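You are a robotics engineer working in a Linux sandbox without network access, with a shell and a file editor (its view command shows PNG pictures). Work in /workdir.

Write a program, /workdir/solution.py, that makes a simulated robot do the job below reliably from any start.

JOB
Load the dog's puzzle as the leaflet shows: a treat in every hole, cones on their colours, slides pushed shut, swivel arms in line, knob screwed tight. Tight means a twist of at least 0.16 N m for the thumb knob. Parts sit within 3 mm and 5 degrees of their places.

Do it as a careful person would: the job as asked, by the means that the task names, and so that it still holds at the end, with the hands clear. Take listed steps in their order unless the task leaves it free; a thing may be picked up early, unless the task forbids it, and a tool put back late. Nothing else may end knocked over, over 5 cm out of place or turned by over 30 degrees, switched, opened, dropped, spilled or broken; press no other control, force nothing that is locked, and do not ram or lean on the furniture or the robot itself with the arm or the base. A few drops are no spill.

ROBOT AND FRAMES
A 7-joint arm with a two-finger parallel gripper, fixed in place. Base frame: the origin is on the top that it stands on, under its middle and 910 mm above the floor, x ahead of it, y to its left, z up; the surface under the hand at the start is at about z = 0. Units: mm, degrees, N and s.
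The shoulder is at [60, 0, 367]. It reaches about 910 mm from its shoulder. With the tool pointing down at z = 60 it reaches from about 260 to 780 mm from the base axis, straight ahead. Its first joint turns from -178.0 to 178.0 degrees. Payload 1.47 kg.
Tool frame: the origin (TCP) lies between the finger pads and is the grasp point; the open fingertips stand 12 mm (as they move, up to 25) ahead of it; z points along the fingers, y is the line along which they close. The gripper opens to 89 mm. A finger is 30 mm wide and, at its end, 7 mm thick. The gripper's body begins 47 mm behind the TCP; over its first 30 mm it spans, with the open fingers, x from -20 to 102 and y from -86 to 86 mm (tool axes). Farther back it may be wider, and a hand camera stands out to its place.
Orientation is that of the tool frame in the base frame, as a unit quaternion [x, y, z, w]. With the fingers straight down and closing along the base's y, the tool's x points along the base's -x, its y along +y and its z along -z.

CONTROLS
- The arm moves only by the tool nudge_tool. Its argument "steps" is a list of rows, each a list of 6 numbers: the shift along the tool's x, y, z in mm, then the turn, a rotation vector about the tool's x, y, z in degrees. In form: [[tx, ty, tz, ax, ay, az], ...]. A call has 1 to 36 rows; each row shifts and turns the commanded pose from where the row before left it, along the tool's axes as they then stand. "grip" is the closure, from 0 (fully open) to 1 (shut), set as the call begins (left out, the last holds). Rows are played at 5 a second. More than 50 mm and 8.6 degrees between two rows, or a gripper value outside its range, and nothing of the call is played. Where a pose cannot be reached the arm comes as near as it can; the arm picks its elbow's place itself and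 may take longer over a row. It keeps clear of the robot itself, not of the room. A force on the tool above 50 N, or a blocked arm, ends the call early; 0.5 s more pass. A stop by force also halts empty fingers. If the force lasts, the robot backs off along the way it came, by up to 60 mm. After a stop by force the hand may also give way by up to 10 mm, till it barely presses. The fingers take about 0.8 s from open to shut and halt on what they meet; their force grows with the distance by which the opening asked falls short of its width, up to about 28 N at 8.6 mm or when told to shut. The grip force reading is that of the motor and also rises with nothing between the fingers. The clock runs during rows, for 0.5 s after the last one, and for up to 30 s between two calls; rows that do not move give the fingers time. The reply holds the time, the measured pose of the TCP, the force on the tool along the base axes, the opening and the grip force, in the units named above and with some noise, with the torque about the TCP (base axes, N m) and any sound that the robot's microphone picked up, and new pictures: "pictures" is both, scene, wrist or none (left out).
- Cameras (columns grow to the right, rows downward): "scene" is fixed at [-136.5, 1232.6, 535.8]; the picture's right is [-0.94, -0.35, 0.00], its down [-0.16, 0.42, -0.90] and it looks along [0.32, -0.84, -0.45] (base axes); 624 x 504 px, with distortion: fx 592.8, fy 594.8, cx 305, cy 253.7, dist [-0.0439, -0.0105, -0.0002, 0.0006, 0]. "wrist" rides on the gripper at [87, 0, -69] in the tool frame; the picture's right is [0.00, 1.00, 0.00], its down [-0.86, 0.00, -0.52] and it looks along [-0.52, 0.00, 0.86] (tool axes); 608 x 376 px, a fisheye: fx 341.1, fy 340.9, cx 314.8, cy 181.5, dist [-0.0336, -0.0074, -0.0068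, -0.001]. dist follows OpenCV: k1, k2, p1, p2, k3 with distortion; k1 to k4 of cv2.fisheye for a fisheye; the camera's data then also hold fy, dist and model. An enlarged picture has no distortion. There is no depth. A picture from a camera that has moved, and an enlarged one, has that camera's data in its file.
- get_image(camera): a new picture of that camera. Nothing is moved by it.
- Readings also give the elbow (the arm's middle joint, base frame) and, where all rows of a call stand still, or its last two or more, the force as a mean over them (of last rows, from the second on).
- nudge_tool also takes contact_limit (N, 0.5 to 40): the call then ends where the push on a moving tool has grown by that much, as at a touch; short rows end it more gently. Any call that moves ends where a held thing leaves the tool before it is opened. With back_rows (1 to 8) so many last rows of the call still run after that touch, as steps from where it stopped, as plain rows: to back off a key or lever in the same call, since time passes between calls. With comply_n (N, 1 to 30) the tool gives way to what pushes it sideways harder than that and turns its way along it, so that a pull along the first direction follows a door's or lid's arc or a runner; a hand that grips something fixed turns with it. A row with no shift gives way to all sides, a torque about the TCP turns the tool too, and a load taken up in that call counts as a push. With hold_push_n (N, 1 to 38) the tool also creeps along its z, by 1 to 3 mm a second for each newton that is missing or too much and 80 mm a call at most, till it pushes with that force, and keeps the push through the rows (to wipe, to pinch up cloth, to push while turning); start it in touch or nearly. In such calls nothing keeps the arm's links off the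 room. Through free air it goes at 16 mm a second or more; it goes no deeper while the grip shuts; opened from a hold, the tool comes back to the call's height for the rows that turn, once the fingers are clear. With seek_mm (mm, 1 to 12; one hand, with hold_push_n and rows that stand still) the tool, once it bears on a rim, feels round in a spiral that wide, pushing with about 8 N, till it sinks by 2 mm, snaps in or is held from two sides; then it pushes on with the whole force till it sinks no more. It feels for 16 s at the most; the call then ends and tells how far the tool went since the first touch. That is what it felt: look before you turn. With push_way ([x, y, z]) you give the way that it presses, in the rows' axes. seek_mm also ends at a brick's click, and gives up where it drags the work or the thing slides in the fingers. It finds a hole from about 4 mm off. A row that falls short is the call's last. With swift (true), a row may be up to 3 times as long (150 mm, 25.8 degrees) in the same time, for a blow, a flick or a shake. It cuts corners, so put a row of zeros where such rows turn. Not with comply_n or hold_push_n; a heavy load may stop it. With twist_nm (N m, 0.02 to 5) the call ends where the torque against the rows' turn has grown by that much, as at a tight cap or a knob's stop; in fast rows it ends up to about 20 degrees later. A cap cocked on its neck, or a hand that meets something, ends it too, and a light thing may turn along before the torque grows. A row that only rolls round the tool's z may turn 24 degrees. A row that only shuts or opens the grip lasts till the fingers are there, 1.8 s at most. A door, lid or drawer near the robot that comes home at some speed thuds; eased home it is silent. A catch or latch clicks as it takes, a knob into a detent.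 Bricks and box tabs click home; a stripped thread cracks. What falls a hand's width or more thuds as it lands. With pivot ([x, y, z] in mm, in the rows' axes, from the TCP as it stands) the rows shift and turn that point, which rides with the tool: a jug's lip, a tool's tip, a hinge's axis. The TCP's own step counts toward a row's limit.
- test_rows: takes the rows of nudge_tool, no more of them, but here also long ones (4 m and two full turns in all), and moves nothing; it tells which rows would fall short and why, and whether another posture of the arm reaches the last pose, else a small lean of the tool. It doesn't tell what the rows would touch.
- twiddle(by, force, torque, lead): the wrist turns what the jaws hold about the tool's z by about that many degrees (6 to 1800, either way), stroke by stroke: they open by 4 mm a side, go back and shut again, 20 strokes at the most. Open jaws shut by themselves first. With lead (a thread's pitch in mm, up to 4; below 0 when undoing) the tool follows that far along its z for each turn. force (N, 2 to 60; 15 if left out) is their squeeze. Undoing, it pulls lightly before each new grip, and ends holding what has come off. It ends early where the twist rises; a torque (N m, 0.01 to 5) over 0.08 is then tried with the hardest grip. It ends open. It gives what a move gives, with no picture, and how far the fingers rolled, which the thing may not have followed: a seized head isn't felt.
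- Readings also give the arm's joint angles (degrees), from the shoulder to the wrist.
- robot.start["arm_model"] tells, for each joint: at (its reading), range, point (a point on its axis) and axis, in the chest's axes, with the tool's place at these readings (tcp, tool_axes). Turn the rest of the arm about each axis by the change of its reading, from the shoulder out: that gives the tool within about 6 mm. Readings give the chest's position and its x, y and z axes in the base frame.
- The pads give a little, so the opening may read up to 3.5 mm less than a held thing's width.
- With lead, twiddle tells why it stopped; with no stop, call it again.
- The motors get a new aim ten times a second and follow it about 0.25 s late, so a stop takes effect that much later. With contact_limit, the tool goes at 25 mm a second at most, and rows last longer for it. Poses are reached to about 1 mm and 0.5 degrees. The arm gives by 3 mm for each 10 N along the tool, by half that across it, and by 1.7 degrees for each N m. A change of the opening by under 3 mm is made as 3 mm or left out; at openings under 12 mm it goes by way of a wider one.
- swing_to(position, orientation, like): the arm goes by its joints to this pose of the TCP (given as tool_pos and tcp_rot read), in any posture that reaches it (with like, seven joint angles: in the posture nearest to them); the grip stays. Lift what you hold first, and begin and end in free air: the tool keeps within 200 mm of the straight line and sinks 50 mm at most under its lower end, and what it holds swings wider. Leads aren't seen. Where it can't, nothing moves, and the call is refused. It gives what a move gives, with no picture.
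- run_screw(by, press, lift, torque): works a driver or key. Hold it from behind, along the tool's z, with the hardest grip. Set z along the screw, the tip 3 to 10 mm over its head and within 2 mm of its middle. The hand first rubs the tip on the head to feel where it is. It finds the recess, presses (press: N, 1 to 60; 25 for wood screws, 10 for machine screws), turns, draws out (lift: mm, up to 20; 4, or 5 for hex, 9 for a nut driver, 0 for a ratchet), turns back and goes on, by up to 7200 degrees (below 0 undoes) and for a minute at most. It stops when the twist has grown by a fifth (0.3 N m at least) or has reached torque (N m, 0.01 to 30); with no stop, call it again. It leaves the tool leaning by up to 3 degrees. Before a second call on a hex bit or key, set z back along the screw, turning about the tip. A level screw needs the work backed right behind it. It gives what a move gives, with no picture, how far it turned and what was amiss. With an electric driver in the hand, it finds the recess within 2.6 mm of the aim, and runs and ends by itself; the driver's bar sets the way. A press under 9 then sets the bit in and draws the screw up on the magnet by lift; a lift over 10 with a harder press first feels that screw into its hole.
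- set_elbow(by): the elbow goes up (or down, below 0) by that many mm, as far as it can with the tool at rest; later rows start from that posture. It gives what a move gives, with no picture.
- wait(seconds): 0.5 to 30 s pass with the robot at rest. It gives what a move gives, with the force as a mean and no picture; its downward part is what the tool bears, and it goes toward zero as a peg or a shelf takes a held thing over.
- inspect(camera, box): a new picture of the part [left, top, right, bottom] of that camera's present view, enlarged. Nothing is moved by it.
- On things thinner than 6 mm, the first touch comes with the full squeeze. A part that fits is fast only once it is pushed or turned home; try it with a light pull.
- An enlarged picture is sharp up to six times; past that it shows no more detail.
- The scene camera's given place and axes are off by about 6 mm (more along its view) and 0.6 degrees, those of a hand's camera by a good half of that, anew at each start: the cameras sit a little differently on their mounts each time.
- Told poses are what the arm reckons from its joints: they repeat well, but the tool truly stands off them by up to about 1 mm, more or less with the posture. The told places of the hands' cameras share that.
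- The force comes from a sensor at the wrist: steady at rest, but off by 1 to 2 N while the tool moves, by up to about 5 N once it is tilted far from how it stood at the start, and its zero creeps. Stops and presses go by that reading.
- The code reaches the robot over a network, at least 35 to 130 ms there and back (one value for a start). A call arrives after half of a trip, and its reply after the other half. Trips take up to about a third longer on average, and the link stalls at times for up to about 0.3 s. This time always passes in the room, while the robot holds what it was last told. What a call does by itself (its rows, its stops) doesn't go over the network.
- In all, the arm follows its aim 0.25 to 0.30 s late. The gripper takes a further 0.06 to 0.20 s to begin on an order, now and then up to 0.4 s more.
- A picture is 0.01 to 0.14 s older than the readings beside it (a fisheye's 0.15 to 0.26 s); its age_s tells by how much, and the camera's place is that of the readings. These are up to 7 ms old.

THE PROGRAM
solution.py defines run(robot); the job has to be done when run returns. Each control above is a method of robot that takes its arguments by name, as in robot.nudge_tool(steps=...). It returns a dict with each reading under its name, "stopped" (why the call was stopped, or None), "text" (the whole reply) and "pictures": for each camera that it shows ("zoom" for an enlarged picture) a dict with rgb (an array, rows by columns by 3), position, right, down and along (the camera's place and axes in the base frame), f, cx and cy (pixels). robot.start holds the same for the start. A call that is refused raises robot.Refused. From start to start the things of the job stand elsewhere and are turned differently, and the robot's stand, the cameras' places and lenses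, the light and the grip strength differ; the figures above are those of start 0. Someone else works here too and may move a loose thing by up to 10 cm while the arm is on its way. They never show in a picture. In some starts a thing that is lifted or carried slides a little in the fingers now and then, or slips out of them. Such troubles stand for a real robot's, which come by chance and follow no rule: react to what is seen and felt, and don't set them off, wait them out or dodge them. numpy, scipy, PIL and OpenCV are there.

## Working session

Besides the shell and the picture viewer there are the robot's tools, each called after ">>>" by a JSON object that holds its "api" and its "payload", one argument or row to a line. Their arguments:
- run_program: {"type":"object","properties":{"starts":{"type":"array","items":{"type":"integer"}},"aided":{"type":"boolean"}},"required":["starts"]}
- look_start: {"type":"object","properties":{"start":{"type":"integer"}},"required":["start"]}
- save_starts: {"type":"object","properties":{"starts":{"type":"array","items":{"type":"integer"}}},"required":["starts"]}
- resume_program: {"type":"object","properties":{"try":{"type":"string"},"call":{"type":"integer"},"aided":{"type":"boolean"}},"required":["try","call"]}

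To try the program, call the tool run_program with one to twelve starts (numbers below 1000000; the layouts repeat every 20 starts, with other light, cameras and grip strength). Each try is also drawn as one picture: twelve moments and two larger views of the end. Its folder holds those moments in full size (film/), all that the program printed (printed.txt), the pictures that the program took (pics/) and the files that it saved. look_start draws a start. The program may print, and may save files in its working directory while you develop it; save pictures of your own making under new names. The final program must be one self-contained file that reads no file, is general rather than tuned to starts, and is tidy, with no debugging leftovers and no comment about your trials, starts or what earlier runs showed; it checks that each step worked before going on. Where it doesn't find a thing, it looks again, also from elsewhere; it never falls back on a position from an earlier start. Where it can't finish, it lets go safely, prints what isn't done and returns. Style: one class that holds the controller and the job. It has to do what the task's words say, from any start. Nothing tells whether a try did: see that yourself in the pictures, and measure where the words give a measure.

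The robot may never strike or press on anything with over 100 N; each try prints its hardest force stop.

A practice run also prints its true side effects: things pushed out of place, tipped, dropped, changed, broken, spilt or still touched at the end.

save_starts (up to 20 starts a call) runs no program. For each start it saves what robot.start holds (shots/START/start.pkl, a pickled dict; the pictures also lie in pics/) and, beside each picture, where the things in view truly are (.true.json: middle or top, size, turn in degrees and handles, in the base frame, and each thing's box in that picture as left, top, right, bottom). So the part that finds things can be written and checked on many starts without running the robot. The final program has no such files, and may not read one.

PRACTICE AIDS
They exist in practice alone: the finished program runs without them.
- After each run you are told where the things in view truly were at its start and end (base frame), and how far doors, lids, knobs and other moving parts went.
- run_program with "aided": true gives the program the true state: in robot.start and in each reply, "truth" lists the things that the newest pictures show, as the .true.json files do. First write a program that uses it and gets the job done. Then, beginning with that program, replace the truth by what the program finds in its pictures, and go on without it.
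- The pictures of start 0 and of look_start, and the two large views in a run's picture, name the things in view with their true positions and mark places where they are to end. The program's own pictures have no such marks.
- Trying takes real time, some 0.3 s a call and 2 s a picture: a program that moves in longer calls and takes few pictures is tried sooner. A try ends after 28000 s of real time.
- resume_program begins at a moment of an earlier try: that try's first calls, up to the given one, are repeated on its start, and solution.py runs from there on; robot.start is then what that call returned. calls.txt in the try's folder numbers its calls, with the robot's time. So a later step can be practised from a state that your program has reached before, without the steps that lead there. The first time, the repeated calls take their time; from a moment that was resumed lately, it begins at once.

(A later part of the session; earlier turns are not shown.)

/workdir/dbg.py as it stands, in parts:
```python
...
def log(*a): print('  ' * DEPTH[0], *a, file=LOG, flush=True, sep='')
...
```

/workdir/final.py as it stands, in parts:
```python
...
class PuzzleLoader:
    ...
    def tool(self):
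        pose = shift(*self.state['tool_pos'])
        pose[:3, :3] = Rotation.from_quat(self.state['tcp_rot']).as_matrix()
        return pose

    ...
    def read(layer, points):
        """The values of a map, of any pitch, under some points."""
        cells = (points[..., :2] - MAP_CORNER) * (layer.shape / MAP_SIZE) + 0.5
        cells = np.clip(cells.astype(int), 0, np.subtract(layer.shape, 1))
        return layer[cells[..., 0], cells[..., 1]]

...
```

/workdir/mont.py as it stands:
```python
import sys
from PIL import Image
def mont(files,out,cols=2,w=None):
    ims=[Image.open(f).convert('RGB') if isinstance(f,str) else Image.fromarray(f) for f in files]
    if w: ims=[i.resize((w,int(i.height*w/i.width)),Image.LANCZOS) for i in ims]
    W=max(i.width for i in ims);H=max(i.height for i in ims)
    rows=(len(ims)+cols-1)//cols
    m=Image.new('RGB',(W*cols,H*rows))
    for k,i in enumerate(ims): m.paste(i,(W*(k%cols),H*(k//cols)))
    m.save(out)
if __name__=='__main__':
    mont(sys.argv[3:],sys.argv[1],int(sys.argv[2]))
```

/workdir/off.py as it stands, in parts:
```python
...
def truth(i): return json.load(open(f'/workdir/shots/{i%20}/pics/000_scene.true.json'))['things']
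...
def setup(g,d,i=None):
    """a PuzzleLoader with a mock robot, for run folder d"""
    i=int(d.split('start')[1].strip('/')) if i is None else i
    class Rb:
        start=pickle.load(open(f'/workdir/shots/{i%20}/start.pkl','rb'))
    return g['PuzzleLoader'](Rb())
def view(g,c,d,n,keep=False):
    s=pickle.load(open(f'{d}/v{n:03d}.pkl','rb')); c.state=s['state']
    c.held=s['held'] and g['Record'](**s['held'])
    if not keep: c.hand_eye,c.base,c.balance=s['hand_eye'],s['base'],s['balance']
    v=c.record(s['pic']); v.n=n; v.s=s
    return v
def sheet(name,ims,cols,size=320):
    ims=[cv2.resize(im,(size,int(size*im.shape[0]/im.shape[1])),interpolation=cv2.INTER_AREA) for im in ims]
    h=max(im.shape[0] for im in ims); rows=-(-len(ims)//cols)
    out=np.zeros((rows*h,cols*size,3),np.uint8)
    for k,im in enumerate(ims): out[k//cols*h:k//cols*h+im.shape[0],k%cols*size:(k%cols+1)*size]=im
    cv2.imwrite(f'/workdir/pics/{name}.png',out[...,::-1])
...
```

>>> {"api": "run_program", "payload": {
  "starts": [146,147,148,149,150,151,152,153,155,156,157,158]
}}

```text
start 146: the program ran to its end; ended at 1637 s after 944 calls; force stops 0; side effects: none; picture: runs/059_start146/film.png
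truly, at the start (base frame, mm): dog puzzle base middle [313.0, 128.0, 52.0], turned -89.0 degrees; dog treat middle [42.0, 601.0, 8.0], turned 11.0 degrees; dog treat middle [73.0, 369.0, 8.0], turned -9.0 degrees; dog treat middle [141.0, 741.0, 8.0], turned -29.0 degrees; dog treat middle [77.0, 303.0, 8.0], turned 55.0 degrees; dog treat middle [302.0, 344.0, 8.0], turned -51.0 degrees; dog treat middle [474.0, 354.0, 8.0], turned -142.0 degrees; dog treat middle [263.0, 657.0, 18.0], turned 117.0 degrees; dog treat middle [236.0, 369.0, 8.0], turned -75.0 degrees; dog treat middle [196.0, 580.0, 18.0], turned -132.0 degrees; dog treat middle [454.0, 292.0, 8.0], turned 68.0 degrees; red cone middle [-2.0, 444.0, 25.0], turned -136.0 degrees; yellow cone middle [288.0, 454.0, 35.0], turned -103.0 degrees; green cone middle [508.0, 594.0, 25.0], turned 113.0 degrees; blue cone middle [426.0, 638.0, 35.0], turned 8.0 degrees; slide cover middle [476.0, -272.0, 14.0], turned 148.0 degrees
truly, at the end (base frame, mm): dog puzzle base middle [313.0, 128.0, 52.0], turned -88.0 degrees; red cone middle [315.0, 238.0, 49.0], turned -137.0 degrees; yellow cone middle [380.0, 240.0, 49.0], turned -100.0 degrees; green cone middle [385.0, 20.0, 49.0], turned 108.0 degrees; blue cone middle [321.0, 18.0, 49.0], turned 14.0 degrees; slide cover middle [244.0, 207.0, 40.0], turned -88.0 degrees; slide cover middle [249.0, 45.0, 40.0], turned 92.0 degrees; swivel arm middle [353.0, 129.0, 46.0], turned -89.0 degrees; swivel arm middle [352.0, 129.0, 69.0], turned -88.0 degrees; swivel cover middle [352.0, 130.0, 86.0], turned -88.0 degrees; thumb knob middle [353.0, 129.0, 104.0], turned 90.0 degrees; dog puzzle leaflet middle [642.0, 234.0, 133.0], turned -86.0 degrees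; biscuit barrel lid middle [640.0, -150.0, 189.0], turned -120.0 degrees
The puzzle is loaded.
1636.7 s 944 calls 234 cpu {'straight': 180, 'glide': 140, 'swing': 384}

start 147: the program ran to its end; ended at 2056 s after 1204 calls; force stops 0; side effects: none; picture: runs/059_start147/film.png
truly, at the start (base frame, mm): dog puzzle base middle [278.0, 145.0, 52.0], turned -80.0 degrees; dog treat middle [566.0, 607.0, 8.0], turned 46.0 degrees; dog treat middle [461.0, 445.0, 8.0], turned 178.0 degrees; dog treat middle [195.0, 619.0, 18.0], turned -83.0 degrees; dog treat middle [44.0, 324.0, 8.0], turned -57.0 degrees; dog treat middle [225.0, 519.0, 18.0], turned -19.0 degrees; dog treat middle [510.0, 523.0, 8.0], turned -29.0 degrees; dog treat middle [209.0, 361.0, 8.0], turned -168.0 degrees; dog treat middle [172.0, 559.0, 18.0], turned 137.0 degrees; dog treat middle [241.0, 642.0, 18.0], turned 110.0 degrees; dog treat middle [8.0, 533.0, 8.0], turned -77.0 degrees; red cone middle [285.0, 360.0, 25.0], turned -153.0 degrees; yellow cone middle [133.0, 743.0, 25.0], turned 67.0 degrees; green cone middle [442.0, 385.0, 25.0], turned -39.0 degrees; blue cone middle [358.0, 405.0, 25.0], turned 148.0 degrees; slide cover middle [246.0, -228.0, 24.0], turned -91.0 degrees
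truly, at the end (base frame, mm): dog puzzle base middle [278.0, 143.0, 52.0], turned -79.0 degrees; red cone middle [263.0, 252.0, 49.0], turned -157.0 degrees; yellow cone middle [327.0, 264.0, 49.0], turned 64.0 degrees; green cone middle [368.0, 48.0, 49.0], turned -43.0 degrees; blue cone middle [304.0, 36.0, 49.0], turned 145.0 degrees; slide cover middle [229.0, 51.0, 40.0], turned 101.0 degrees; slide cover middle [198.0, 207.0, 40.0], turned -78.0 degrees; swivel arm middle [318.0, 150.0, 69.0], turned -79.0 degrees; swivel arm middle [318.0, 150.0, 46.0], turned 101.0 degrees; swivel cover middle [318.0, 150.0, 86.0], turned -79.0 degrees; thumb knob middle [318.0, 150.0, 104.0], turned -166.0 degrees; dog puzzle leaflet middle [616.0, 243.0, 133.0], turned -97.0 degrees
A part has slipped from the fingers (slide).
A part has slipped from the fingers (slide).
The puzzle is loaded.
2056.3 s 1203 calls 320 cpu {'straight': 221, 'glide': 191, 'swing': 536}

start 148: the program ran to its end; ended at 2058 s after 1197 calls; force stops 0; side effects: none; picture: runs/059_start148/film.png
truly, at the start (base frame, mm): dog puzzle base middle [236.0, -116.0, 52.0], turned -136.0 degrees; dog treat middle [537.0, 405.0, 8.0], turned -24.0 degrees; dog treat middle [463.0, 287.0, 8.0], turned 164.0 degrees; dog treat middle [499.0, 223.0, 18.0], turned 161.0 degrees; dog treat middle [373.0, 46.0, 8.0], turned 149.0 degrees; dog treat middle [440.0, -27.0, 8.0], turned -122.0 degrees; dog treat middle [152.0, 97.0, 8.0], turned 22.0 degrees; dog treat middle [296.0, 120.0, 8.0], turned 102.0 degrees; dog treat middle [656.0, 107.0, 18.0], turned 90.0 degrees; dog treat middle [644.0, 265.0, 8.0], turned -97.0 degrees; dog treat middle [421.0, 74.0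, 8.0], turned 99.0 degrees; red cone middle [730.0, 27.0, 25.0], turned 46.0 degrees; yellow cone middle [303.0, 231.0, 25.0], turned 55.0 degrees; green cone middle [500.0, -77.0, 25.0], turned 43.0 degrees; blue cone middle [694.0, 151.0, 35.0], turned -80.0 degrees; slide cover middle [218.0, -438.0, 14.0], turned 49.0 degrees
truly, at the end (base frame, mm): dog puzzle base middle [266.0, -118.0, 52.0], turned -130.0 degrees; red cone middle [340.0, -36.0, 49.0], turned 51.0 degrees; yellow cone middle [390.0, -79.0, 49.0], turned 57.0 degrees; green cone middle [249.0, -247.0, 49.0], turned -18.0 degrees; blue cone middle [200.0, -206.0, 49.0], turned -79.0 degrees; slide cover middle [164.0, -139.0, 40.0], turned -130.0 degrees; slide cover middle [266.0, -13.0, 40.0], turned -130.0 degrees; swivel arm middle [297.0, -143.0, 46.0], turned 50.0 degrees; swivel arm middle [298.0, -143.0, 69.0], turned -130.0 degrees; swivel cover middle [297.0, -144.0, 86.0], turned 50.0 degrees; thumb knob middle [297.0, -144.0, 104.0], turned -159.0 degrees; dog puzzle leaflet middle [548.0, -290.0, 133.0], turned -145.0 degrees
A part has slipped from the fingers (green).
A part has slipped from the fingers (treat).
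The puzzle is loaded.
2058.4 s 1197 calls 323 cpu {'straight': 282, 'glide': 229, 'swing': 449}

start 149: the program ran to its end; ended at 1926 s after 1052 calls; force stops 0; side effects: none; picture: runs/059_start149/film.png
truly, at the start (base frame, mm): dog puzzle base middle [266.0, 98.0, 52.0], turned -87.0 degrees; dog treat middle [536.0, 486.0, 8.0], turned -3.0 degrees; dog treat middle [172.0, 465.0, 18.0], turned -87.0 degrees; dog treat middle [127.0, 705.0, 8.0], turned 47.0 degrees; dog treat middle [137.0, 304.0, 8.0], turned 130.0 degrees; dog treat middle [107.0, 355.0, 8.0], turned 8.0 degrees; dog treat middle [278.0, 293.0, 8.0], turned -139.0 degrees; dog treat middle [416.0, 88.0, 8.0], turned -76.0 degrees; dog treat middle [208.0, 578.0, 18.0], turned -117.0 degrees; dog treat middle [161.0, 534.0, 18.0], turned -166.0 degrees; dog treat middle [53.0, 648.0, 8.0], turned 28.0 degrees; red cone middle [16.0, 231.0, 25.0], turned -124.0 degrees; yellow cone middle [7.0, 456.0, 25.0], turned -162.0 degrees; green cone middle [38.0, 338.0, 25.0], turned -37.0 degrees; blue cone middle [448.0, 443.0, 21.0], turned 33.0 degrees; slide cover middle [206.0, -350.0, 14.0], turned -29.0 degrees
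truly, at the end (base frame, mm): dog puzzle base middle [266.0, 98.0, 52.0], turned -87.0 degrees; red cone middle [265.0, 208.0, 49.0], turned -125.0 degrees; yellow cone middle [330.0, 212.0, 49.0], turned -161.0 degrees; green cone middle [342.0, -8.0, 49.0], turned -117.0 degrees; blue cone middle [277.0, -12.0, 49.0], turned -16.0 degrees; slide cover middle [195.0, 176.0, 40.0], turned 93.0 degrees; slide cover middle [205.0, 14.0, 40.0], turned -87.0 degrees; swivel arm middle [306.0, 101.0, 69.0], turned 93.0 degrees; swivel arm middle [306.0, 100.0, 46.0], turned -87.0 degrees; swivel cover middle [306.0, 100.0, 86.0], turned -87.0 degrees; thumb knob middle [306.0, 100.0, 104.0], turned -33.0 degrees; dog puzzle leaflet middle [579.0, 246.0, 133.0], turned -91.0 degrees
The puzzle is loaded.
1925.9 s 1052 calls 290 cpu {'straight': 246, 'glide': 213, 'swing': 392}

start 150: the program ran to its end; ended at 1601 s after 934 calls; force stops 0; side effects: none; picture: runs/059_start150/film.png
truly, at the start (base frame, mm): dog puzzle base middle [254.0, 220.0, 52.0], turned -91.0 degrees; dog treat middle [405.0, 618.0, 18.0], turned -27.0 degrees; dog treat middle [306.0, 428.0, 8.0], turned -172.0 degrees; dog treat middle [51.0, 577.0, 8.0], turned -36.0 degrees; dog treat middle [183.0, 782.0, 8.0], turned 159.0 degrees; dog treat middle [353.0, 461.0, 8.0], turned -151.0 degrees; dog treat middle [440.0, 251.0, 8.0], turned -100.0 degrees; dog treat middle [463.0, 469.0, 8.0], turned -168.0 degrees; dog treat middle [180.0, 698.0, 18.0], turned -54.0 degrees; dog treat middle [67.0, 356.0, 8.0], turned 157.0 degrees; dog treat middle [116.0, 628.0, 8.0], turned 179.0 degrees; red cone middle [427.0, 387.0, 25.0], turned 176.0 degrees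; yellow cone middle [342.0, 562.0, 35.0], turned -4.0 degrees; green cone middle [275.0, 589.0, 35.0], turned -139.0 degrees; blue cone middle [463.0, 635.0, 30.0], turned -95.0 degrees; slide cover middle [296.0, -151.0, 24.0], turned 143.0 degrees
truly, at the end (base frame, mm): dog puzzle base middle [254.0, 219.0, 52.0], turned -91.0 degrees; red cone middle [261.0, 329.0, 49.0], turned 174.0 degrees; yellow cone middle [325.0, 328.0, 49.0], turned -3.0 degrees; green cone middle [322.0, 108.0, 49.0], turned -134.0 degrees; blue cone middle [257.0, 109.0, 49.0], turned -171.0 degrees; slide cover middle [186.0, 139.0, 40.0], turned -91.0 degrees; slide cover middle [189.0, 301.0, 40.0], turned -91.0 degrees; swivel arm middle [294.0, 219.0, 46.0], turned -91.0 degrees; swivel arm middle [294.0, 219.0, 69.0], turned -91.0 degrees; swivel cover middle [294.0, 219.0, 86.0], turned 89.0 degrees; thumb knob middle [294.0, 219.0, 104.0], turned -38.0 degrees; dog puzzle leaflet middle [622.0, 316.0, 133.0], turned -84.0 degrees
The puzzle is loaded.
1600.5 s 934 calls 245 cpu {'straight': 139, 'glide': 98, 'swing': 385}

start 151: the program ran to its end; ended at 2134 s after 1235 calls; force stops 0; side effects: none; picture: runs/059_start151/film.png
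truly, at the start (base frame, mm): dog puzzle base middle [260.0, 79.0, 52.0], turned -92.0 degrees; dog treat middle [266.0, 654.0, 8.0], turned 43.0 degrees; dog treat middle [261.0, 470.0, 18.0], turned -100.0 degrees; dog treat middle [408.0, 592.0, 18.0], turned -51.0 degrees; dog treat middle [228.0, 275.0, 8.0], turned 44.0 degrees; dog treat middle [243.0, 385.0, 12.0], turned -108.0 degrees; dog treat middle [456.0, 352.0, 8.0], turned -162.0 degrees; dog treat middle [410.0, 214.0, 8.0], turned 119.0 degrees; dog treat middle [320.0, 347.0, 8.0], turned 168.0 degrees; dog treat middle [491.0, 406.0, 8.0], turned -94.0 degrees; dog treat middle [114.0, 643.0, 8.0], turned 37.0 degrees; red cone middle [244.0, 715.0, 25.0], turned 155.0 degrees; yellow cone middle [77.0, 359.0, 25.0], turned -69.0 degrees; green cone middle [607.0, 449.0, 25.0], turned -99.0 degrees; blue cone middle [152.0, 330.0, 25.0], turned 168.0 degrees; slide cover middle [234.0, -347.0, 24.0], turned -173.0 degrees
truly, at the end (base frame, mm): dog puzzle base middle [259.0, 79.0, 52.0], turned -92.0 degrees; red cone middle [269.0, 188.0, 49.0], turned 97.0 degrees; yellow cone middle [333.0, 187.0, 49.0], turned -73.0 degrees; green cone middle [326.0, -33.0, 49.0], turned -175.0 degrees; blue cone middle [261.0, -32.0, 49.0], turned 173.0 degrees; slide cover middle [196.0, 162.0, 40.0], turned -92.0 degrees; slide cover middle [190.0, 0.0, 40.0], turned -92.0 degrees; swivel arm middle [300.0, 77.0, 46.0], turned -92.0 degrees; swivel arm middle [299.0, 78.0, 69.0], turned 88.0 degrees; swivel cover middle [300.0, 77.0, 86.0], turned 88.0 degrees; thumb knob middle [299.0, 77.0, 104.0], turned -118.0 degrees; dog puzzle leaflet middle [654.0, 197.0, 133.0], turned -89.0 degrees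; biscuit barrel lid middle [640.0, -200.0, 189.0], turned -120.0 degrees
A part has slipped from the fingers (treat).
A part has slipped from the fingers (treat).
A part has slipped from the fingers (treat).
The puzzle is loaded.
2133.8 s 1235 calls 420 cpu {'straight': 244, 'glide': 143, 'swing': 660}

start 152: the program ran to its end; ended at 1871 s after 1112 calls; force stops 0; side effects: none; picture: runs/059_start152/film.png
truly, at the start (base frame, mm): dog puzzle base middle [312.0, -42.0, 52.0], turned -140.0 degrees; dog treat middle [266.0, 225.0, 8.0], turned -120.0 degrees; dog treat middle [565.0, 397.0, 8.0], turned -63.0 degrees; dog treat middle [616.0, 377.0, 18.0], turned 10.0 degrees; dog treat middle [515.0, -58.0, 8.0], turned 36.0 degrees; dog treat middle [522.0, 263.0, 18.0], turned -42.0 degrees; dog treat middle [441.0, 182.0, 8.0], turned -96.0 degrees; dog treat middle [518.0, 55.0, 8.0], turned -147.0 degrees; dog treat middle [572.0, -16.0, 8.0], turned -122.0 degrees; dog treat middle [547.0, 93.0, 8.0], turned 148.0 degrees; red cone middle [677.0, 190.0, 35.0], turned 2.0 degrees; yellow cone middle [492.0, 365.0, 25.0], turned -12.0 degrees; green cone middle [699.0, 343.0, 30.0], turned -58.0 degrees; blue cone middle [620.0, -72.0, 25.0], turned 29.0 degrees; slide cover middle [222.0, -470.0, 14.0], turned -141.0 degrees; swivel arm middle [76.0, -267.0, 22.0], turned -155.0 degrees
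truly, at the end (base frame, mm): dog puzzle base middle [312.0, -42.0, 52.0], turned -140.0 degrees; red cone middle [399.0, 24.0, 49.0], turned -35.0 degrees; yellow cone middle [441.0, -25.0, 49.0], turned -7.0 degrees; green cone middle [273.0, -167.0, 49.0], turned -46.0 degrees; blue cone middle [231.0, -117.0, 49.0], turned 156.0 degrees; slide cover middle [208.0, -44.0, 40.0], turned 40.0 degrees; slide cover middle [331.0, 61.0, 40.0], turned 40.0 degrees; swivel arm middle [338.0, -73.0, 46.0], turned -140.0 degrees; swivel arm middle [337.0, -73.0, 69.0], turned 40.0 degrees; swivel cover middle [338.0, -73.0, 86.0], turned -140.0 degrees; thumb knob middle [338.0, -73.0, 104.0], turned -154.0 degrees; dog puzzle leaflet middle [709.0, -207.0, 133.0], turned -134.0 degrees
A part has slipped from the fingers (blue).
The puzzle is loaded.
1870.8 s 1112 calls 287 cpu {'straight': 190, 'glide': 168, 'swing': 454}

start 153: the program ran to its end; ended at 1674 s after 975 calls; force stops 0; side effects: none; picture: runs/059_start153/film.png
truly, at the start (base frame, mm): dog puzzle base middle [275.0, 102.0, 52.0], turned -87.0 degrees; dog treat middle [32.0, 267.0, 8.0], turned -144.0 degrees; dog treat middle [389.0, 310.0, 8.0], turned 40.0 degrees; dog treat middle [465.0, 254.0, 8.0], turned -175.0 degrees; dog treat middle [368.0, 359.0, 8.0], turned 58.0 degrees; dog treat middle [465.0, 311.0, 8.0], turned -78.0 degrees; dog treat middle [77.0, 625.0, 8.0], turned -86.0 degrees; dog treat middle [288.0, 342.0, 8.0], turned -35.0 degrees; dog treat middle [313.0, 289.0, 8.0], turned -78.0 degrees; dog treat middle [194.0, 354.0, 8.0], turned 40.0 degrees; dog treat middle [113.0, 396.0, 8.0], turned -45.0 degrees; red cone middle [442.0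, 144.0, 25.0], turned -176.0 degrees; yellow cone middle [413.0, 479.0, 35.0], turned 26.0 degrees; green cone middle [559.0, 524.0, 25.0], turned 142.0 degrees; blue cone middle [243.0, 466.0, 35.0], turned 105.0 degrees; slide cover middle [485.0, -224.0, 14.0], turned 8.0 degrees
truly, at the end (base frame, mm): dog puzzle base middle [274.0, 102.0, 52.0], turned -87.0 degrees; red cone middle [275.0, 213.0, 49.0], turned -177.0 degrees; yellow cone middle [340.0, 215.0, 49.0], turned 29.0 degrees; green cone middle [350.0, -4.0, 49.0], turned 40.0 degrees; blue cone middle [285.0, -8.0, 49.0], turned 142.0 degrees; slide cover middle [213.0, 18.0, 40.0], turned 93.0 degrees; slide cover middle [205.0, 180.0, 40.0], turned 93.0 degrees; swivel arm middle [315.0, 103.0, 46.0], turned -87.0 degrees; swivel arm middle [314.0, 104.0, 69.0], turned -88.0 degrees; swivel cover middle [314.0, 104.0, 86.0], turned -87.0 degrees; thumb knob middle [314.0, 104.0, 104.0], turned 144.0 degrees; dog puzzle leaflet middle [612.0, 245.0, 133.0], turned -86.0 degrees
The puzzle is loaded.
1674.1 s 975 calls 250 cpu {'straight': 199, 'glide': 180, 'swing': 348}

start 155: the program ran to its end; ended at 1642 s after 973 calls; force stops 0; side effects: none; picture: runs/059_start155/film.png
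truly, at the start (base frame, mm): dog puzzle base middle [264.0, -8.0, 52.0], turned -90.0 degrees; dog treat middle [274.0, 418.0, 18.0], turned -107.0 degrees; dog treat middle [228.0, 562.0, 8.0], turned -89.0 degrees; dog treat middle [332.0, 230.0, 8.0], turned 71.0 degrees; dog treat middle [79.0, 348.0, 8.0], turned 13.0 degrees; dog treat middle [62.0, 449.0, 8.0], turned 150.0 degrees; dog treat middle [330.0, 335.0, 18.0], turned -133.0 degrees; dog treat middle [204.0, 195.0, 8.0], turned -163.0 degrees; dog treat middle [363.0, 182.0, 8.0], turned 161.0 degrees; dog treat middle [448.0, 294.0, 12.0], turned -150.0 degrees; dog treat middle [82.0, 283.0, 8.0], turned -169.0 degrees; red cone middle [78.0, 558.0, 25.0], turned -139.0 degrees; yellow cone middle [445.0, 184.0, 25.0], turned -82.0 degrees; green cone middle [167.0, 461.0, 35.0], turned 68.0 degrees; blue cone middle [457.0, 422.0, 30.0], turned 108.0 degrees; slide cover middle [267.0, -447.0, 19.0], turned -58.0 degrees
truly, at the end (base frame, mm): dog puzzle base middle [264.0, -9.0, 52.0], turned -90.0 degrees; red cone middle [268.0, 100.0, 49.0], turned -142.0 degrees; yellow cone middle [334.0, 101.0, 49.0], turned -84.0 degrees; green cone middle [334.0, -119.0, 49.0], turned 24.0 degrees; blue cone middle [268.0, -119.0, 49.0], turned -163.0 degrees; slide cover middle [197.0, -90.0, 40.0], turned 90.0 degrees; slide cover middle [197.0, 72.0, 40.0], turned -90.0 degrees; swivel arm middle [304.0, -8.0, 69.0], turned -90.0 degrees; swivel arm middle [304.0, -9.0, 46.0], turned -90.0 degrees; swivel cover middle [304.0, -9.0, 86.0], turned 90.0 degrees; thumb knob middle [304.0, -9.0, 104.0], turned 147.0 degrees; dog puzzle leaflet middle [644.0, 124.0, 133.0], turned -85.0 degrees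; biscuit barrel lid middle [640.0, -300.0, 189.0], turned -120.0 degrees
The puzzle is loaded.
1642.3 s 973 calls 244 cpu {'straight': 162, 'glide': 127, 'swing': 409}

start 156: the program ran to its end; ended at 1575 s after 969 calls; force stops 0; side effects: none; picture: runs/059_start156/film.png
truly, at the start (base frame, mm): dog puzzle base middle [256.0, 133.0, 52.0], turned -93.0 degrees; dog treat middle [402.0, 579.0, 18.0], turned -131.0 degrees; dog treat middle [323.0, 618.0, 18.0], turned -162.0 degrees; dog treat middle [535.0, 608.0, 8.0], turned -129.0 degrees; dog treat middle [272.0, 594.0, 18.0], turned -59.0 degrees; dog treat middle [538.0, 492.0, 8.0], turned 84.0 degrees; dog treat middle [84.0, 416.0, 8.0], turned 46.0 degrees; dog treat middle [65.0, 478.0, 8.0], turned 100.0 degrees; dog treat middle [282.0, 340.0, 8.0], turned -141.0 degrees; dog treat middle [475.0, 285.0, 8.0], turned 124.0 degrees; dog treat middle [231.0, 464.0, 18.0], turned -72.0 degrees; red cone middle [172.0, 621.0, 35.0], turned -55.0 degrees; yellow cone middle [415.0, 298.0, 25.0], turned -57.0 degrees; green cone middle [72.0, 303.0, 25.0], turned 16.0 degrees; blue cone middle [164.0, 356.0, 25.0], turned 31.0 degrees; slide cover middle [280.0, -182.0, 24.0], turned -134.0 degrees
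truly, at the end (base frame, mm): dog puzzle base middle [256.0, 132.0, 52.0], turned -94.0 degrees; red cone middle [267.0, 242.0, 49.0], turned -55.0 degrees; yellow cone middle [333.0, 238.0, 49.0], turned -62.0 degrees; green cone middle [319.0, 18.0, 49.0], turned 21.0 degrees; blue cone middle [254.0, 22.0, 49.0], turned 90.0 degrees; slide cover middle [194.0, 217.0, 40.0], turned -94.0 degrees; slide cover middle [185.0, 56.0, 40.0], turned -94.0 degrees; swivel arm middle [296.0, 130.0, 46.0], turned -94.0 degrees; swivel arm middle [296.0, 130.0, 69.0], turned 86.0 degrees; swivel cover middle [296.0, 130.0, 86.0], turned 86.0 degrees; thumb knob middle [296.0, 130.0, 104.0], turned 80.0 degrees; dog puzzle leaflet middle [646.0, 250.0, 133.0], turned -93.0 degrees
The puzzle is loaded.
1575.0 s 969 calls 235 cpu {'straight': 173, 'glide': 110, 'swing': 361}

start 157: the program ran to its end; ended at 1721 s after 1027 calls; force stops 0; side effects: none; picture: runs/059_start157/film.png
truly, at the start (base frame, mm): dog puzzle base middle [261.0, 110.0, 52.0], turned -77.0 degrees; dog treat middle [261.0, 319.0, 8.0], turned -37.0 degrees; dog treat middle [189.0, 590.0, 18.0], turned -92.0 degrees; dog treat middle [208.0, 334.0, 8.0], turned 94.0 degrees; dog treat middle [239.0, 721.0, 8.0], turned 158.0 degrees; dog treat middle [-12.0, 459.0, 8.0], turned 45.0 degrees; dog treat middle [361.0, 314.0, 8.0], turned -164.0 degrees; dog treat middle [152.0, 393.0, 11.0], turned 84.0 degrees; dog treat middle [31.0, 293.0, 8.0], turned 4.0 degrees; dog treat middle [540.0, 546.0, 8.0], turned -115.0 degrees; dog treat middle [171.0, 688.0, 8.0], turned 1.0 degrees; red cone middle [442.0, 437.0, 35.0], turned -169.0 degrees; yellow cone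 middle [317.0, 411.0, 35.0], turned -108.0 degrees; green cone middle [451.0, 154.0, 25.0], turned 131.0 degrees; blue cone middle [404.0, 591.0, 35.0], turned 60.0 degrees; slide cover middle [231.0, -366.0, 14.0], turned -123.0 degrees
truly, at the end (base frame, mm): dog puzzle base middle [261.0, 110.0, 52.0], turned -77.0 degrees; red cone middle [241.0, 218.0, 49.0], turned -176.0 degrees; yellow cone middle [305.0, 232.0, 49.0], turned -114.0 degrees; green cone middle [353.0, 18.0, 49.0], turned 9.0 degrees; blue cone middle [290.0, 3.0, 49.0], turned 61.0 degrees; slide cover middle [214.0, 16.0, 40.0], turned 103.0 degrees; slide cover middle [178.0, 174.0, 40.0], turned -77.0 degrees; swivel arm middle [300.0, 119.0, 69.0], turned -77.0 degrees; swivel arm middle [300.0, 119.0, 46.0], turned 103.0 degrees; swivel cover middle [300.0, 119.0, 86.0], turned -77.0 degrees; thumb knob middle [300.0, 119.0, 104.0], turned -86.0 degrees; dog puzzle leaflet middle [616.0, 238.0, 133.0], turned -95.0 degrees
The puzzle is loaded.
1720.6 s 1027 calls 267 cpu {'straight': 204, 'glide': 168, 'swing': 374}

start 158: the program ran to its end; ended at 1953 s after 1113 calls; force stops 0; side effects: none; picture: runs/059_start158/film.png
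truly, at the start (base frame, mm): dog puzzle base middle [245.0, 19.0, 52.0], turned -92.0 degrees; dog treat middle [218.0, 220.0, 8.0], turned -159.0 degrees; dog treat middle [58.0, 460.0, 8.0], turned -126.0 degrees; dog treat middle [487.0, 17.0, 8.0], turned -77.0 degrees; dog treat middle [107.0, 248.0, 8.0], turned 38.0 degrees; dog treat middle [491.0, 265.0, 8.0], turned -76.0 degrees; dog treat middle [300.0, 318.0, 18.0], turned 178.0 degrees; dog treat middle [286.0, 415.0, 18.0], turned 144.0 degrees; dog treat middle [386.0, 346.0, 18.0], turned 146.0 degrees; dog treat middle [32.0, 228.0, 8.0], turned 157.0 degrees; dog treat middle [70.0, 370.0, 8.0], turned 151.0 degrees; red cone middle [120.0, 349.0, 21.0], turned -74.0 degrees; yellow cone middle [129.0, 564.0, 25.0], turned 101.0 degrees; green cone middle [387.0, 467.0, 35.0], turned 51.0 degrees; blue cone middle [306.0, 240.0, 25.0], turned -130.0 degrees; slide cover middle [357.0, -451.0, 14.0], turned -76.0 degrees
truly, at the end (base frame, mm): dog puzzle base middle [245.0, 19.0, 52.0], turned -92.0 degrees; red cone middle [254.0, 129.0, 49.0], turned -2.0 degrees; yellow cone middle [318.0, 127.0, 49.0], turned 101.0 degrees; green cone middle [312.0, -93.0, 49.0], turned 47.0 degrees; blue cone middle [247.0, -90.0, 49.0], turned -84.0 degrees; slide cover middle [183.0, 102.0, 40.0], turned 88.0 degrees; slide cover middle [176.0, -59.0, 40.0], turned 88.0 degrees; swivel arm middle [286.0, 19.0, 69.0], turned -92.0 degrees; swivel arm middle [285.0, 19.0, 46.0], turned 88.0 degrees; swivel cover middle [285.0, 18.0, 86.0], turned 88.0 degrees; thumb knob middle [285.0, 18.0, 104.0], turned -22.0 degrees; dog puzzle leaflet middle [644.0, 138.0, 133.0], turned -84.0 degrees; biscuit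 barrel lid middle [640.0, -300.0, 189.0], turned -120.0 degrees
A part has slipped from the fingers (treat).
The puzzle is loaded.
1953.2 s 1112 calls 376 cpu {'straight': 187, 'glide': 223, 'swing': 534}
```

```bash
cd /workdir; cat > near.py <<'E'
import glob,re,sys
for f in sorted(glob.glob(f'runs/{sys.argv[1]}*/log.txt')):
    T=open(f).read();out=[]
    for m in re.finditer(r'^>fill (.*?) @([\d.]+).*?^<fill -> (\S+)',T,re.S|re.M):
        b=m[0];n=b.count('>pick');lu=b.count('>line_up');st=b.count('>study');lr=b.count('>look_round')
        if n>1 or lu>3 or st>2 or lr or float(m[3])>.8: out.append(f"{m[1].replace('treat under the','t').replace('treat in the','t')}: p{n} l{lu} s{st} r{lr} c{b.count('>coax')} d{b.count('>drag')} m{m[3]}")
    sp=[(a,b) for a,b in re.findall(r'g=0\.7[89].* ([\d.]+)N.*\n.*rest w[\d.]+ ([\d.]+)N',T) if float(a)>7 or float(b)<1.3]
    print(f[14:17],' | '.join(out),sp,'tf',T.count('travel failed'))
E
python near.py 059
```

```text
146  [] tf 0
147 left slide: p3 l3 s3 r2 c0 d0 m0.54 | upper swivel arm: p2 l1 s2 r0 c0 d0 m0.20 | knob: p3 l1 s3 r0 c0 d0 m0.22 [] tf 2
148 green cone: p2 l3 s2 r1 c0 d0 m0.15 | right t upper arm: p2 l2 s2 r1 c0 d0 m0.17 [('14.5', '3.1')] tf 2
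149 blue cone: p3 l1 s3 r0 c0 d0 m0.36 [('9.0', '3.2')] tf 0
150 blue cone: p2 l1 s2 r0 c0 d0 m0.28 [('11.5', '3.5'), ('9.6', '3.8')] tf 1
151 t left slide: p2 l2 s2 r1 c0 d0 m0.72 | right t lower arm: p2 l2 s2 r1 c0 d0 m0.33 | left t upper arm: p2 l1 s2 r0 c0 d0 m0.13 [('19.6', '3.0')] tf 2
152 blue cone: p2 l1 s2 r1 c0 d0 m0.32 | green cone: p2 l7 s2 r0 c0 d0 m0.15 [('8.4', '4.0'), ('0.1', '0.2')] tf 0
153  [] tf 0
155 right t upper arm: p2 l1 s2 r0 c0 d0 m0.24 [('0.9', '1.2')] tf 0
156 left slide: p1 l4 s1 r0 c0 d0 m0.43 [] tf 0
157 t red cone: p2 l1 s2 r0 c0 d0 m0.24 | left t lower arm: p1 l1 s1 r0 c0 d0 m0.88 | right t upper arm: p2 l1 s2 r0 c0 d0 m0.18 [('10.2', '0.0'), ('22.7', '2.4')] tf 0
158 t red cone: p3 l1 s3 r1 c0 d0 m0.18 [('10.4', '2.2'), ('10.5', '3.9')] tf 0
```

```bash
cd /workdir && cat > seg.sh <<'E'
#!/bin/bash
# seg.sh RUN 'seat name' [width]
awk -v s=">fill $2" 'index($0,s)==1{p=1} p{print} p&&/^<fill/{exit}' runs/$1*/log.txt | grep -v "see_base\|best_put\|see_held  ->\|>line_up\|make_room\|>study\|>pick\|g=0.[0-6].* 0.[01]N *$" | sed 's/stopped in row \([0-9]*\): the force on the tool.*/touch r\1/; s/nudge_tool\( g=-1.00\)\?//; s/ merit=2.00//; s/kind=[a-z]* pose=//g' | cut -c1-${3:-150}
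E
chmod +x seg.sh; ./seg.sh 059_start147 knob | head -60; ./seg.sh 059_start152 'green cone' | grep -v "lower <" | head -70
```

```text
>fill knob @1683.7 #1072
    measure {<[ 505.6 -140.5    1.2] y-1.4 t1.8> merit=1.11} [v267,v269] -> 0.94 (1.3)
  <study -> {<[ 490.7 -138.8   15.7] y-5.5 t89.9>} (4.5)
  plan {<[ 490.7 -138.8   15.7] y-5.5 t89.9>} knob 0 -> {cost=153.04 hold=<[16.5  0.   1.7] y180.0 t80.0> direct=False} (3.3)
    fit pick [v270] 0.92 d[0. 0. 0. 0. 0. 0.]
    lower <[ 492.3 -139.    32.2] y174.5 t10.1> -> True (0.0)
    . #1094  g=0.76 [492.4, -139.1, 32.0] F[0.0, 0.1, 0.0] w29.7 27.5N   
    . rest w29.7 27.1N
  <pick -> True (0.6)
  >set_aside  @1741.2 #1097
    fit see_held [v271] 0.89 d[ 0.2  0.  -0.5  0.1  0.4 -0. ]
    fit see_held [v272] 0.85 d[ 0.1 -0.3 -0.3 -0.  -0.   0. ]
    . #1109  [350.1, -149.8, 41.7] F[-1.2, 1.1, 1.7] w29.7 27.9N touch r8
    lower <[ 349.8 -149.5   41.8] y90.0 t10.4> 6 -> True (0.0)
  <set_aside -> True (1.5)
    measure {<[ 350.  -148.5   24.6] y42.2 t90.0>} [v274,v276] -> 0.89 (0.2)
  <study -> {<[ 347.2 -148.9   24.5] y89.9 t90.0>} (1.9)
  plan {<[ 347.2 -148.9   24.5] y89.9 t90.0>} knob 1 -> {cost=151.90 hold=<[-16.5   0.   28. ] y0.0 t130.0> direct=False} (6.9)
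    fit pick [v277] 0.83 d[-1.5  1.7 -0.1  0.  -0.   0. ]
    lower <[ 345.6 -175.1   41. ] y-90.1 t40.0> -> True (0.0)
    . #1131  g=0.76 [345.3, -174.5, 41.2] F[0.0, -0.6, -0.3] w28.8 24.5N   
    . rest w28.8 24.6N
  <pick -> True (0.2)
  >set_aside  @1802.9 #1134
    fit see_held [v278] 0.94 d[-0.9 -0.4 -0.9 -0.6  0.  -0.3]
    !! swing_to refused [ 358.3 -147.8  126. ] [ -5.6  13.6  -0.4 142.9 -47.6  54.5 153. ] it found no way there; nothing moved
    fit see_held [v279] 0.96 d[ 1.   1.4 -0.9  3.4 -1.8  0. ]
    . #1144  [357.5, -148.5, 41.5] F[-1.6, 2.1, -0.2] w28.8 24.6N touch r9
    lower <[ 357.3 -149.2   42. ] y-119.7 t41.4> 6 -> True (0.0)
  <set_aside -> True (0.8)
    measure {<[ 350.8 -158.6   11.2] y-120.0 t8.0>} [v281,v283] -> 0.90 (0.2)
  <study -> {<[ 351.6 -157.5    9.8] y-121.6 t0.0>} (2.0)
  plan {<[ 351.6 -157.5    9.8] y-121.6 t0.0>} knob 2 -> {cost=2.34 hold=<[ 0.   0.  28.9] y0.0 t0.0> direct=True} (1.6)
    fit pick [v284] 0.93 d[-0.5 -0.6 -0.1 -0.  -0.  -0. ]
    lower <[ 351.1 -158.1   38.5] y-31.6 t0.0> -> True (0.0)
    . #1166  g=0.76 [351.4, -158.1, 38.3] F[-0.2, 0.4, 0.4] w28.8 22.2N   
    . rest w28.8 21.7N
  <pick -> True (0.2)
  >place knob @1854.5 #1169
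      fit see_held [v286] 0.83 d[-0.9 -0.3  0.   0.2 -0.  -0. ]
    <line_up -> <[317.8 150.8 102.1] y-34.0 t0.0> (0.6)
    . #1181  [318.1, 150.9, 128.6] F[-0.8, 0.3, 0.6] w28.8 22.2N touch r5
    lower <[318.5 152.1 130.9] y-34.0 t0.3> 4 -> True (0.0)
    >tighten knob @1870.6 #1181
      . #1182 twiddle g=-1.00 [318.3, 151.1, 126.8] F[-0.4, -0.1, 0.0] w44.0 0.0N   360.0
      . #1184 twiddle g=-1.00 [318.8, 150.7, 123.0] F[-0.4, 0.3, 0.1] w44.0 0.0N   720.0
      . #1186 twiddle g=-1.00 [318.7, 150.5, 124.7] F[-0.7, -0.1, 0.1] w44.5 0.1N   720.0
      . #1188 twiddle g=-1.00 [318.7, 150.3, 124.6] F[-0.3, 0.0, 0.3] w44.5 0.0N the twist at the wrist rose to the torque asked for  333.0
    <tighten -> None (0.2)
  <place -> None (0.9)
  >check knob @2042.3 #1189
    fit see_seat [v288] 0.92 n79 first 0.91 [ -0.2  -0.1   0.6  -0.4  -0.1 179.8]
  <check -> {<[317.8 149.6  92.2] y100.8 t0.2> misfit=0.22} (2.4)
<fill -> 0.22 (26.9)
>fill green cone @882.8 #537
    measure {<[696.  340.3   5.4] y-6.5 t10.3> merit=1.66} [v137,v139] -> 0.94 (0.2)
  <study -> {<[693.  339.3   6.6] y44.4 t15.9>} (5.0)
  plan {<[693.  339.3   6.6] y44.4 t15.9>} green cone 0 -> {cost=9.28 hold=<[ 8.1  0.  40.4] y0.0 t20.0> direct=True} (1.8)
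    fit pick [v140] 0.88 d[ 0.6  0.7 -0.1 -0.  -0.   0. ]
    . #562  g=0.57 [694.0, 345.7, 46.5] F[0.3, -0.3, 0.3] w41.7 18.3N   
  <pick -> True (0.7)
  >place green cone @946.4 #565
      fit see_held [v143] 0.74 d[ 0.1 -1.   0.5  0.2 -0.1 -0. ]
      fit see_held [v143] 0.74 d[-0.  -3.   6.2  0.2 -0.1 -0. ]
      fit see_held [v143] 0.75 d[ 0.6  3.6  0.4 11.  -1.   0. ]
      fit see_held [v143] 0.79 d[-0.2 -4.6 -0.2 -7.6  0.6  0. ]
      fit see_held [v143] 0.52 d[ 0.1 -1.4  3.4  8.2 -0.8  0. ]
      fit see_held [v143] 0.53 d[-0.7 -8.3  2.1 -6.8  0.6 -0. ]
      fit see_held [v143] 0.50 d[ 0.3 -0.3 -1.8  7.1 -0.7  0. ]
      fit see_held [v143] 0.43 d[ 0.   0.2 -3.4 -0.1 -0.4 -0. ]
      fit see_held [v143] 0.74 d[ 0.1 -1.   0.5 -0.1 -0.1 -0.1]
      fit see_held [v143] 0.76 d[-0.  -3.   6.1  0.1 -0.1 -0.2]
      fit see_held [v143] 0.75 d[ 0.6  3.6  0.4 10.9 -1.   0.3]
      fit see_held [v143] 0.79 d[-0.1 -4.6 -0.2 -7.9  0.5 -0.5]
      fit see_held [v143] 0.60 d[-0.7  2.3  2.5 13.5  1.2  0.4]
      fit see_held [v143] 0.52 d[-0.1 -8.5  2.3 -6.4 -0.7  0.1]
      fit see_held [v143] 0.58 d[-0.7 -2.5 -0.5  5.3  1.7  0.5]
      fit see_held [v143] 0.41 d[ 1.7 -0.  -1.8  4.  -4.3 -0.3]
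    <line_up -> <[ 273.8 -166.8   24.6] y-95.1 t0.0> (1.6)
    . #578  [273.5, -171.9, 73.5] F[0.1, 0.1, -0.4] w41.1 18.1N touch r4
      fit see_held [v145] 0.79 d[-0.1 -2.1 -0.1 -6.2  0.6  0.1]
      fit see_held [v145] 0.83 d[ 0.1 -2.8  5.6 -3.9  0.   0. ]
    <line_up -> <[ 273.9 -166.8   24.5] y-95.1 t0.0> (0.3)
    . #589  [273.4, -173.6, 72.9] F[0.1, 0.1, 0.3] w41.1 18.3N touch r5
      fit see_held [v147] 0.81 d[-0.7 -1.6  0.1 -4.7  0.7  0.1]
      fit see_held [v147] 0.82 d[-0.6 -3.1  5.7 -3.5  0.4  0.1]
      fit see_held [v147] 0.78 d[-0.3  2.7 -0.   6.2 -0.1 -0.1]
      fit see_held [v147] 0.53 d[-0.4 -2.7  0.4 -0.9 -0.2 -0. ]
      fit see_held [v147] 0.58 d[-0.3  0.8  2.2  9.6 -0.7 -0.2]
      fit see_held [v147] 0.60 d[-0.6 -7.4  3.3 -4.9  0.2 -0. ]
      fit see_held [v147] 0.51 d[-0.6 -4.   1.1  4.3 -0.3 -0. ]
      fit see_held [v147] 0.34 d[-0.7  0.7 -2.5  2.9 -0.5 -0.1]
      fit see_held [v147] 0.76 d[-0.7 -1.8  0.3 -4.7  1.1  0.5]
      fit see_held [v147] 0.77 d[-0.6 -3.2  5.7 -3.7  0.5  0.4]
      fit see_held [v147] 0.76 d[-0.4  2.7 -0.   6.3 -0.1 -1.2]
      fit see_held [v147] 0.66 d[-0.6 -3.7 -0.3 -7.2  1.1 -3.2]
      fit see_held [v147] 0.57 d[ 0.4  3.7  1.4 14.  -2.5 -1.4]
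      fit see_held [v147] 0.51 d[-0.3 -7.1  2.7 -6.1 -0.9  0.3]
      fit see_held [v147] 0.56 d[-1.6 -3.5  0.3  3.   3.5 -1.2]
      fit see_held [v147] 0.43 d[-0.9  1.5 -4.   0.8  0.1  0.3]
    <line_up -> <[ 273.7 -166.8   24.4] y-95.0 t0.1> (0.5)
    . #600  [273.8, -175.9, 73.0] F[0.4, 0.5, 0.0] w41.1 18.0N touch r4
      fit see_held [v149] 0.76 d[-0.1 -1.3 -0.3 -2.5  0.6 -0. ]
      fit see_held [v149] 0.76 d[-0.2 -3.6  5.2 -2.3  0.6  0. ]
      fit see_held [v149] 0.79 d[ 0.3  2.9 -0.5  8.  -0.3 -0.1]
      fit see_held [v149] 0.56 d[-0.  -2.4 -0.4  0.2  0.1  0.1]
      fit see_held [v149] 0.60 d[ 0.1 -0.5  1.7 10.7 -0.7 -0.2]
      fit see_held [v149] 0.52 d[-0.4 -7.4  1.6 -4.8  0.5  0.1]
      fit see_held [v149] 0.58 d[-0.2 -2.3 -2.   1.8 -0.2 -0.1]
      fit see_held [v149] 0.36 d[-0.4  0.6 -4.2 -4.5  0.1  0.1]
      fit see_held [v149] 0.78 d[-0.1 -1.4 -0.3 -2.6  0.9 -0.5]
      fit see_held [v149] 0.76 d[-0.3 -3.7  5.3 -2.2  0.8  0.4]
      fit see_held [v149] 0.80 d[ 0.3  2.9 -0.6  7.9 -0.3 -0.4]
      fit see_held [v149] 0.62 d[-0.  -3.3 -0.8 -5.4  1.1 -2.1]
      fit see_held [v149] 0.55 d[ 0.5  0.1  1.5 11.2 -1.7 -0.4]
      fit see_held [v149] 0.51 d[ 0.2 -7.1  1.5 -5.2 -0.8 -0.4]
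      fit see_held [v149] 0.59 d[-0.3 -2.7 -1.   4.1  0.5  0.2]
      fit see_held [v149] 0.35 d[ 0.6  1.8 -1.3 -1.7 -5.7 -0. ]
    <line_up -> <[ 273.9 -166.8   24.3] y-95.1 t0.1> (0.5)
    . #611  [272.4, -175.3, 72.2] F[0.4, 0.1, -0.2] w41.1 17.4N touch r4
      fit see_held [v151] 0.83 d[ 0.   1.6  0.7  3.5 -0.   0. ]
    <line_up -> <[ 274.  -166.6   24.3] y-95.1 t0.1> (0.3)
    . #619  [272.2, -175.6, 72.9] F[0.4, 0.3, 0.1] w41.1 17.6N touch r4
      fit see_held [v153] 0.80 d[-0.2 -0.4  0.3 -1.6  0.5  0. ]
```

```bash
cd /workdir; ls pics | head -40; ls runs | head -12
```

```text
a.png
b.png
c.png
cal0.pkl
cal1.pkl
cal10.pkl
cal11.pkl
cal12.pkl
cal13.pkl
cal14.pkl
cal15.pkl
cal16.pkl
cal17.pkl
cal18.pkl
cal19.pkl
cal2.pkl
cal3.pkl
cal4.pkl
cal5.pkl
cal6.pkl
cal7.pkl
cal8.pkl
cal9.pkl
o0.png
o1.png
o2.png
o3.png
o4.png
okj.npy
sc0.png
sc1.png
sc2.png
sc3.png
sc4.png
002_start0
003_start0
004_start0
005_start0
005_start1
005_start2
005_start3
005_start4
005_start5
005_start6
005_start7
005_start8
```

```bash
cd /workdir; ls runs/002_start0/pics runs/003_start0/pics 2>/dev/null | grep png | head -30
```

```text
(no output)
```

```bash
cd /workdir && cat > t66.py <<'E'
from off import *
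import re
exec(open('final.py').read());G=globals()
ims=[]
for d in sorted(glob.glob('runs/056*')+glob.glob('runs/059*'),key=lambda d:int(d[-3:])%20):
    c=setup(G,d);T=open(d+'/log.txt').read()
    L=truth(int(d[-3:]))
    ns=[int(n) for n in re.findall(r'fit see_base \[v(\d+)\]',T)]
    # leaflet: best wide survey view
    m=None
    v=view(G,c,d,ns[-1]);ims.append(v.rgb)
sheet('a',ims,5,300)
E
python t66.py
```

```text
(no output)
```

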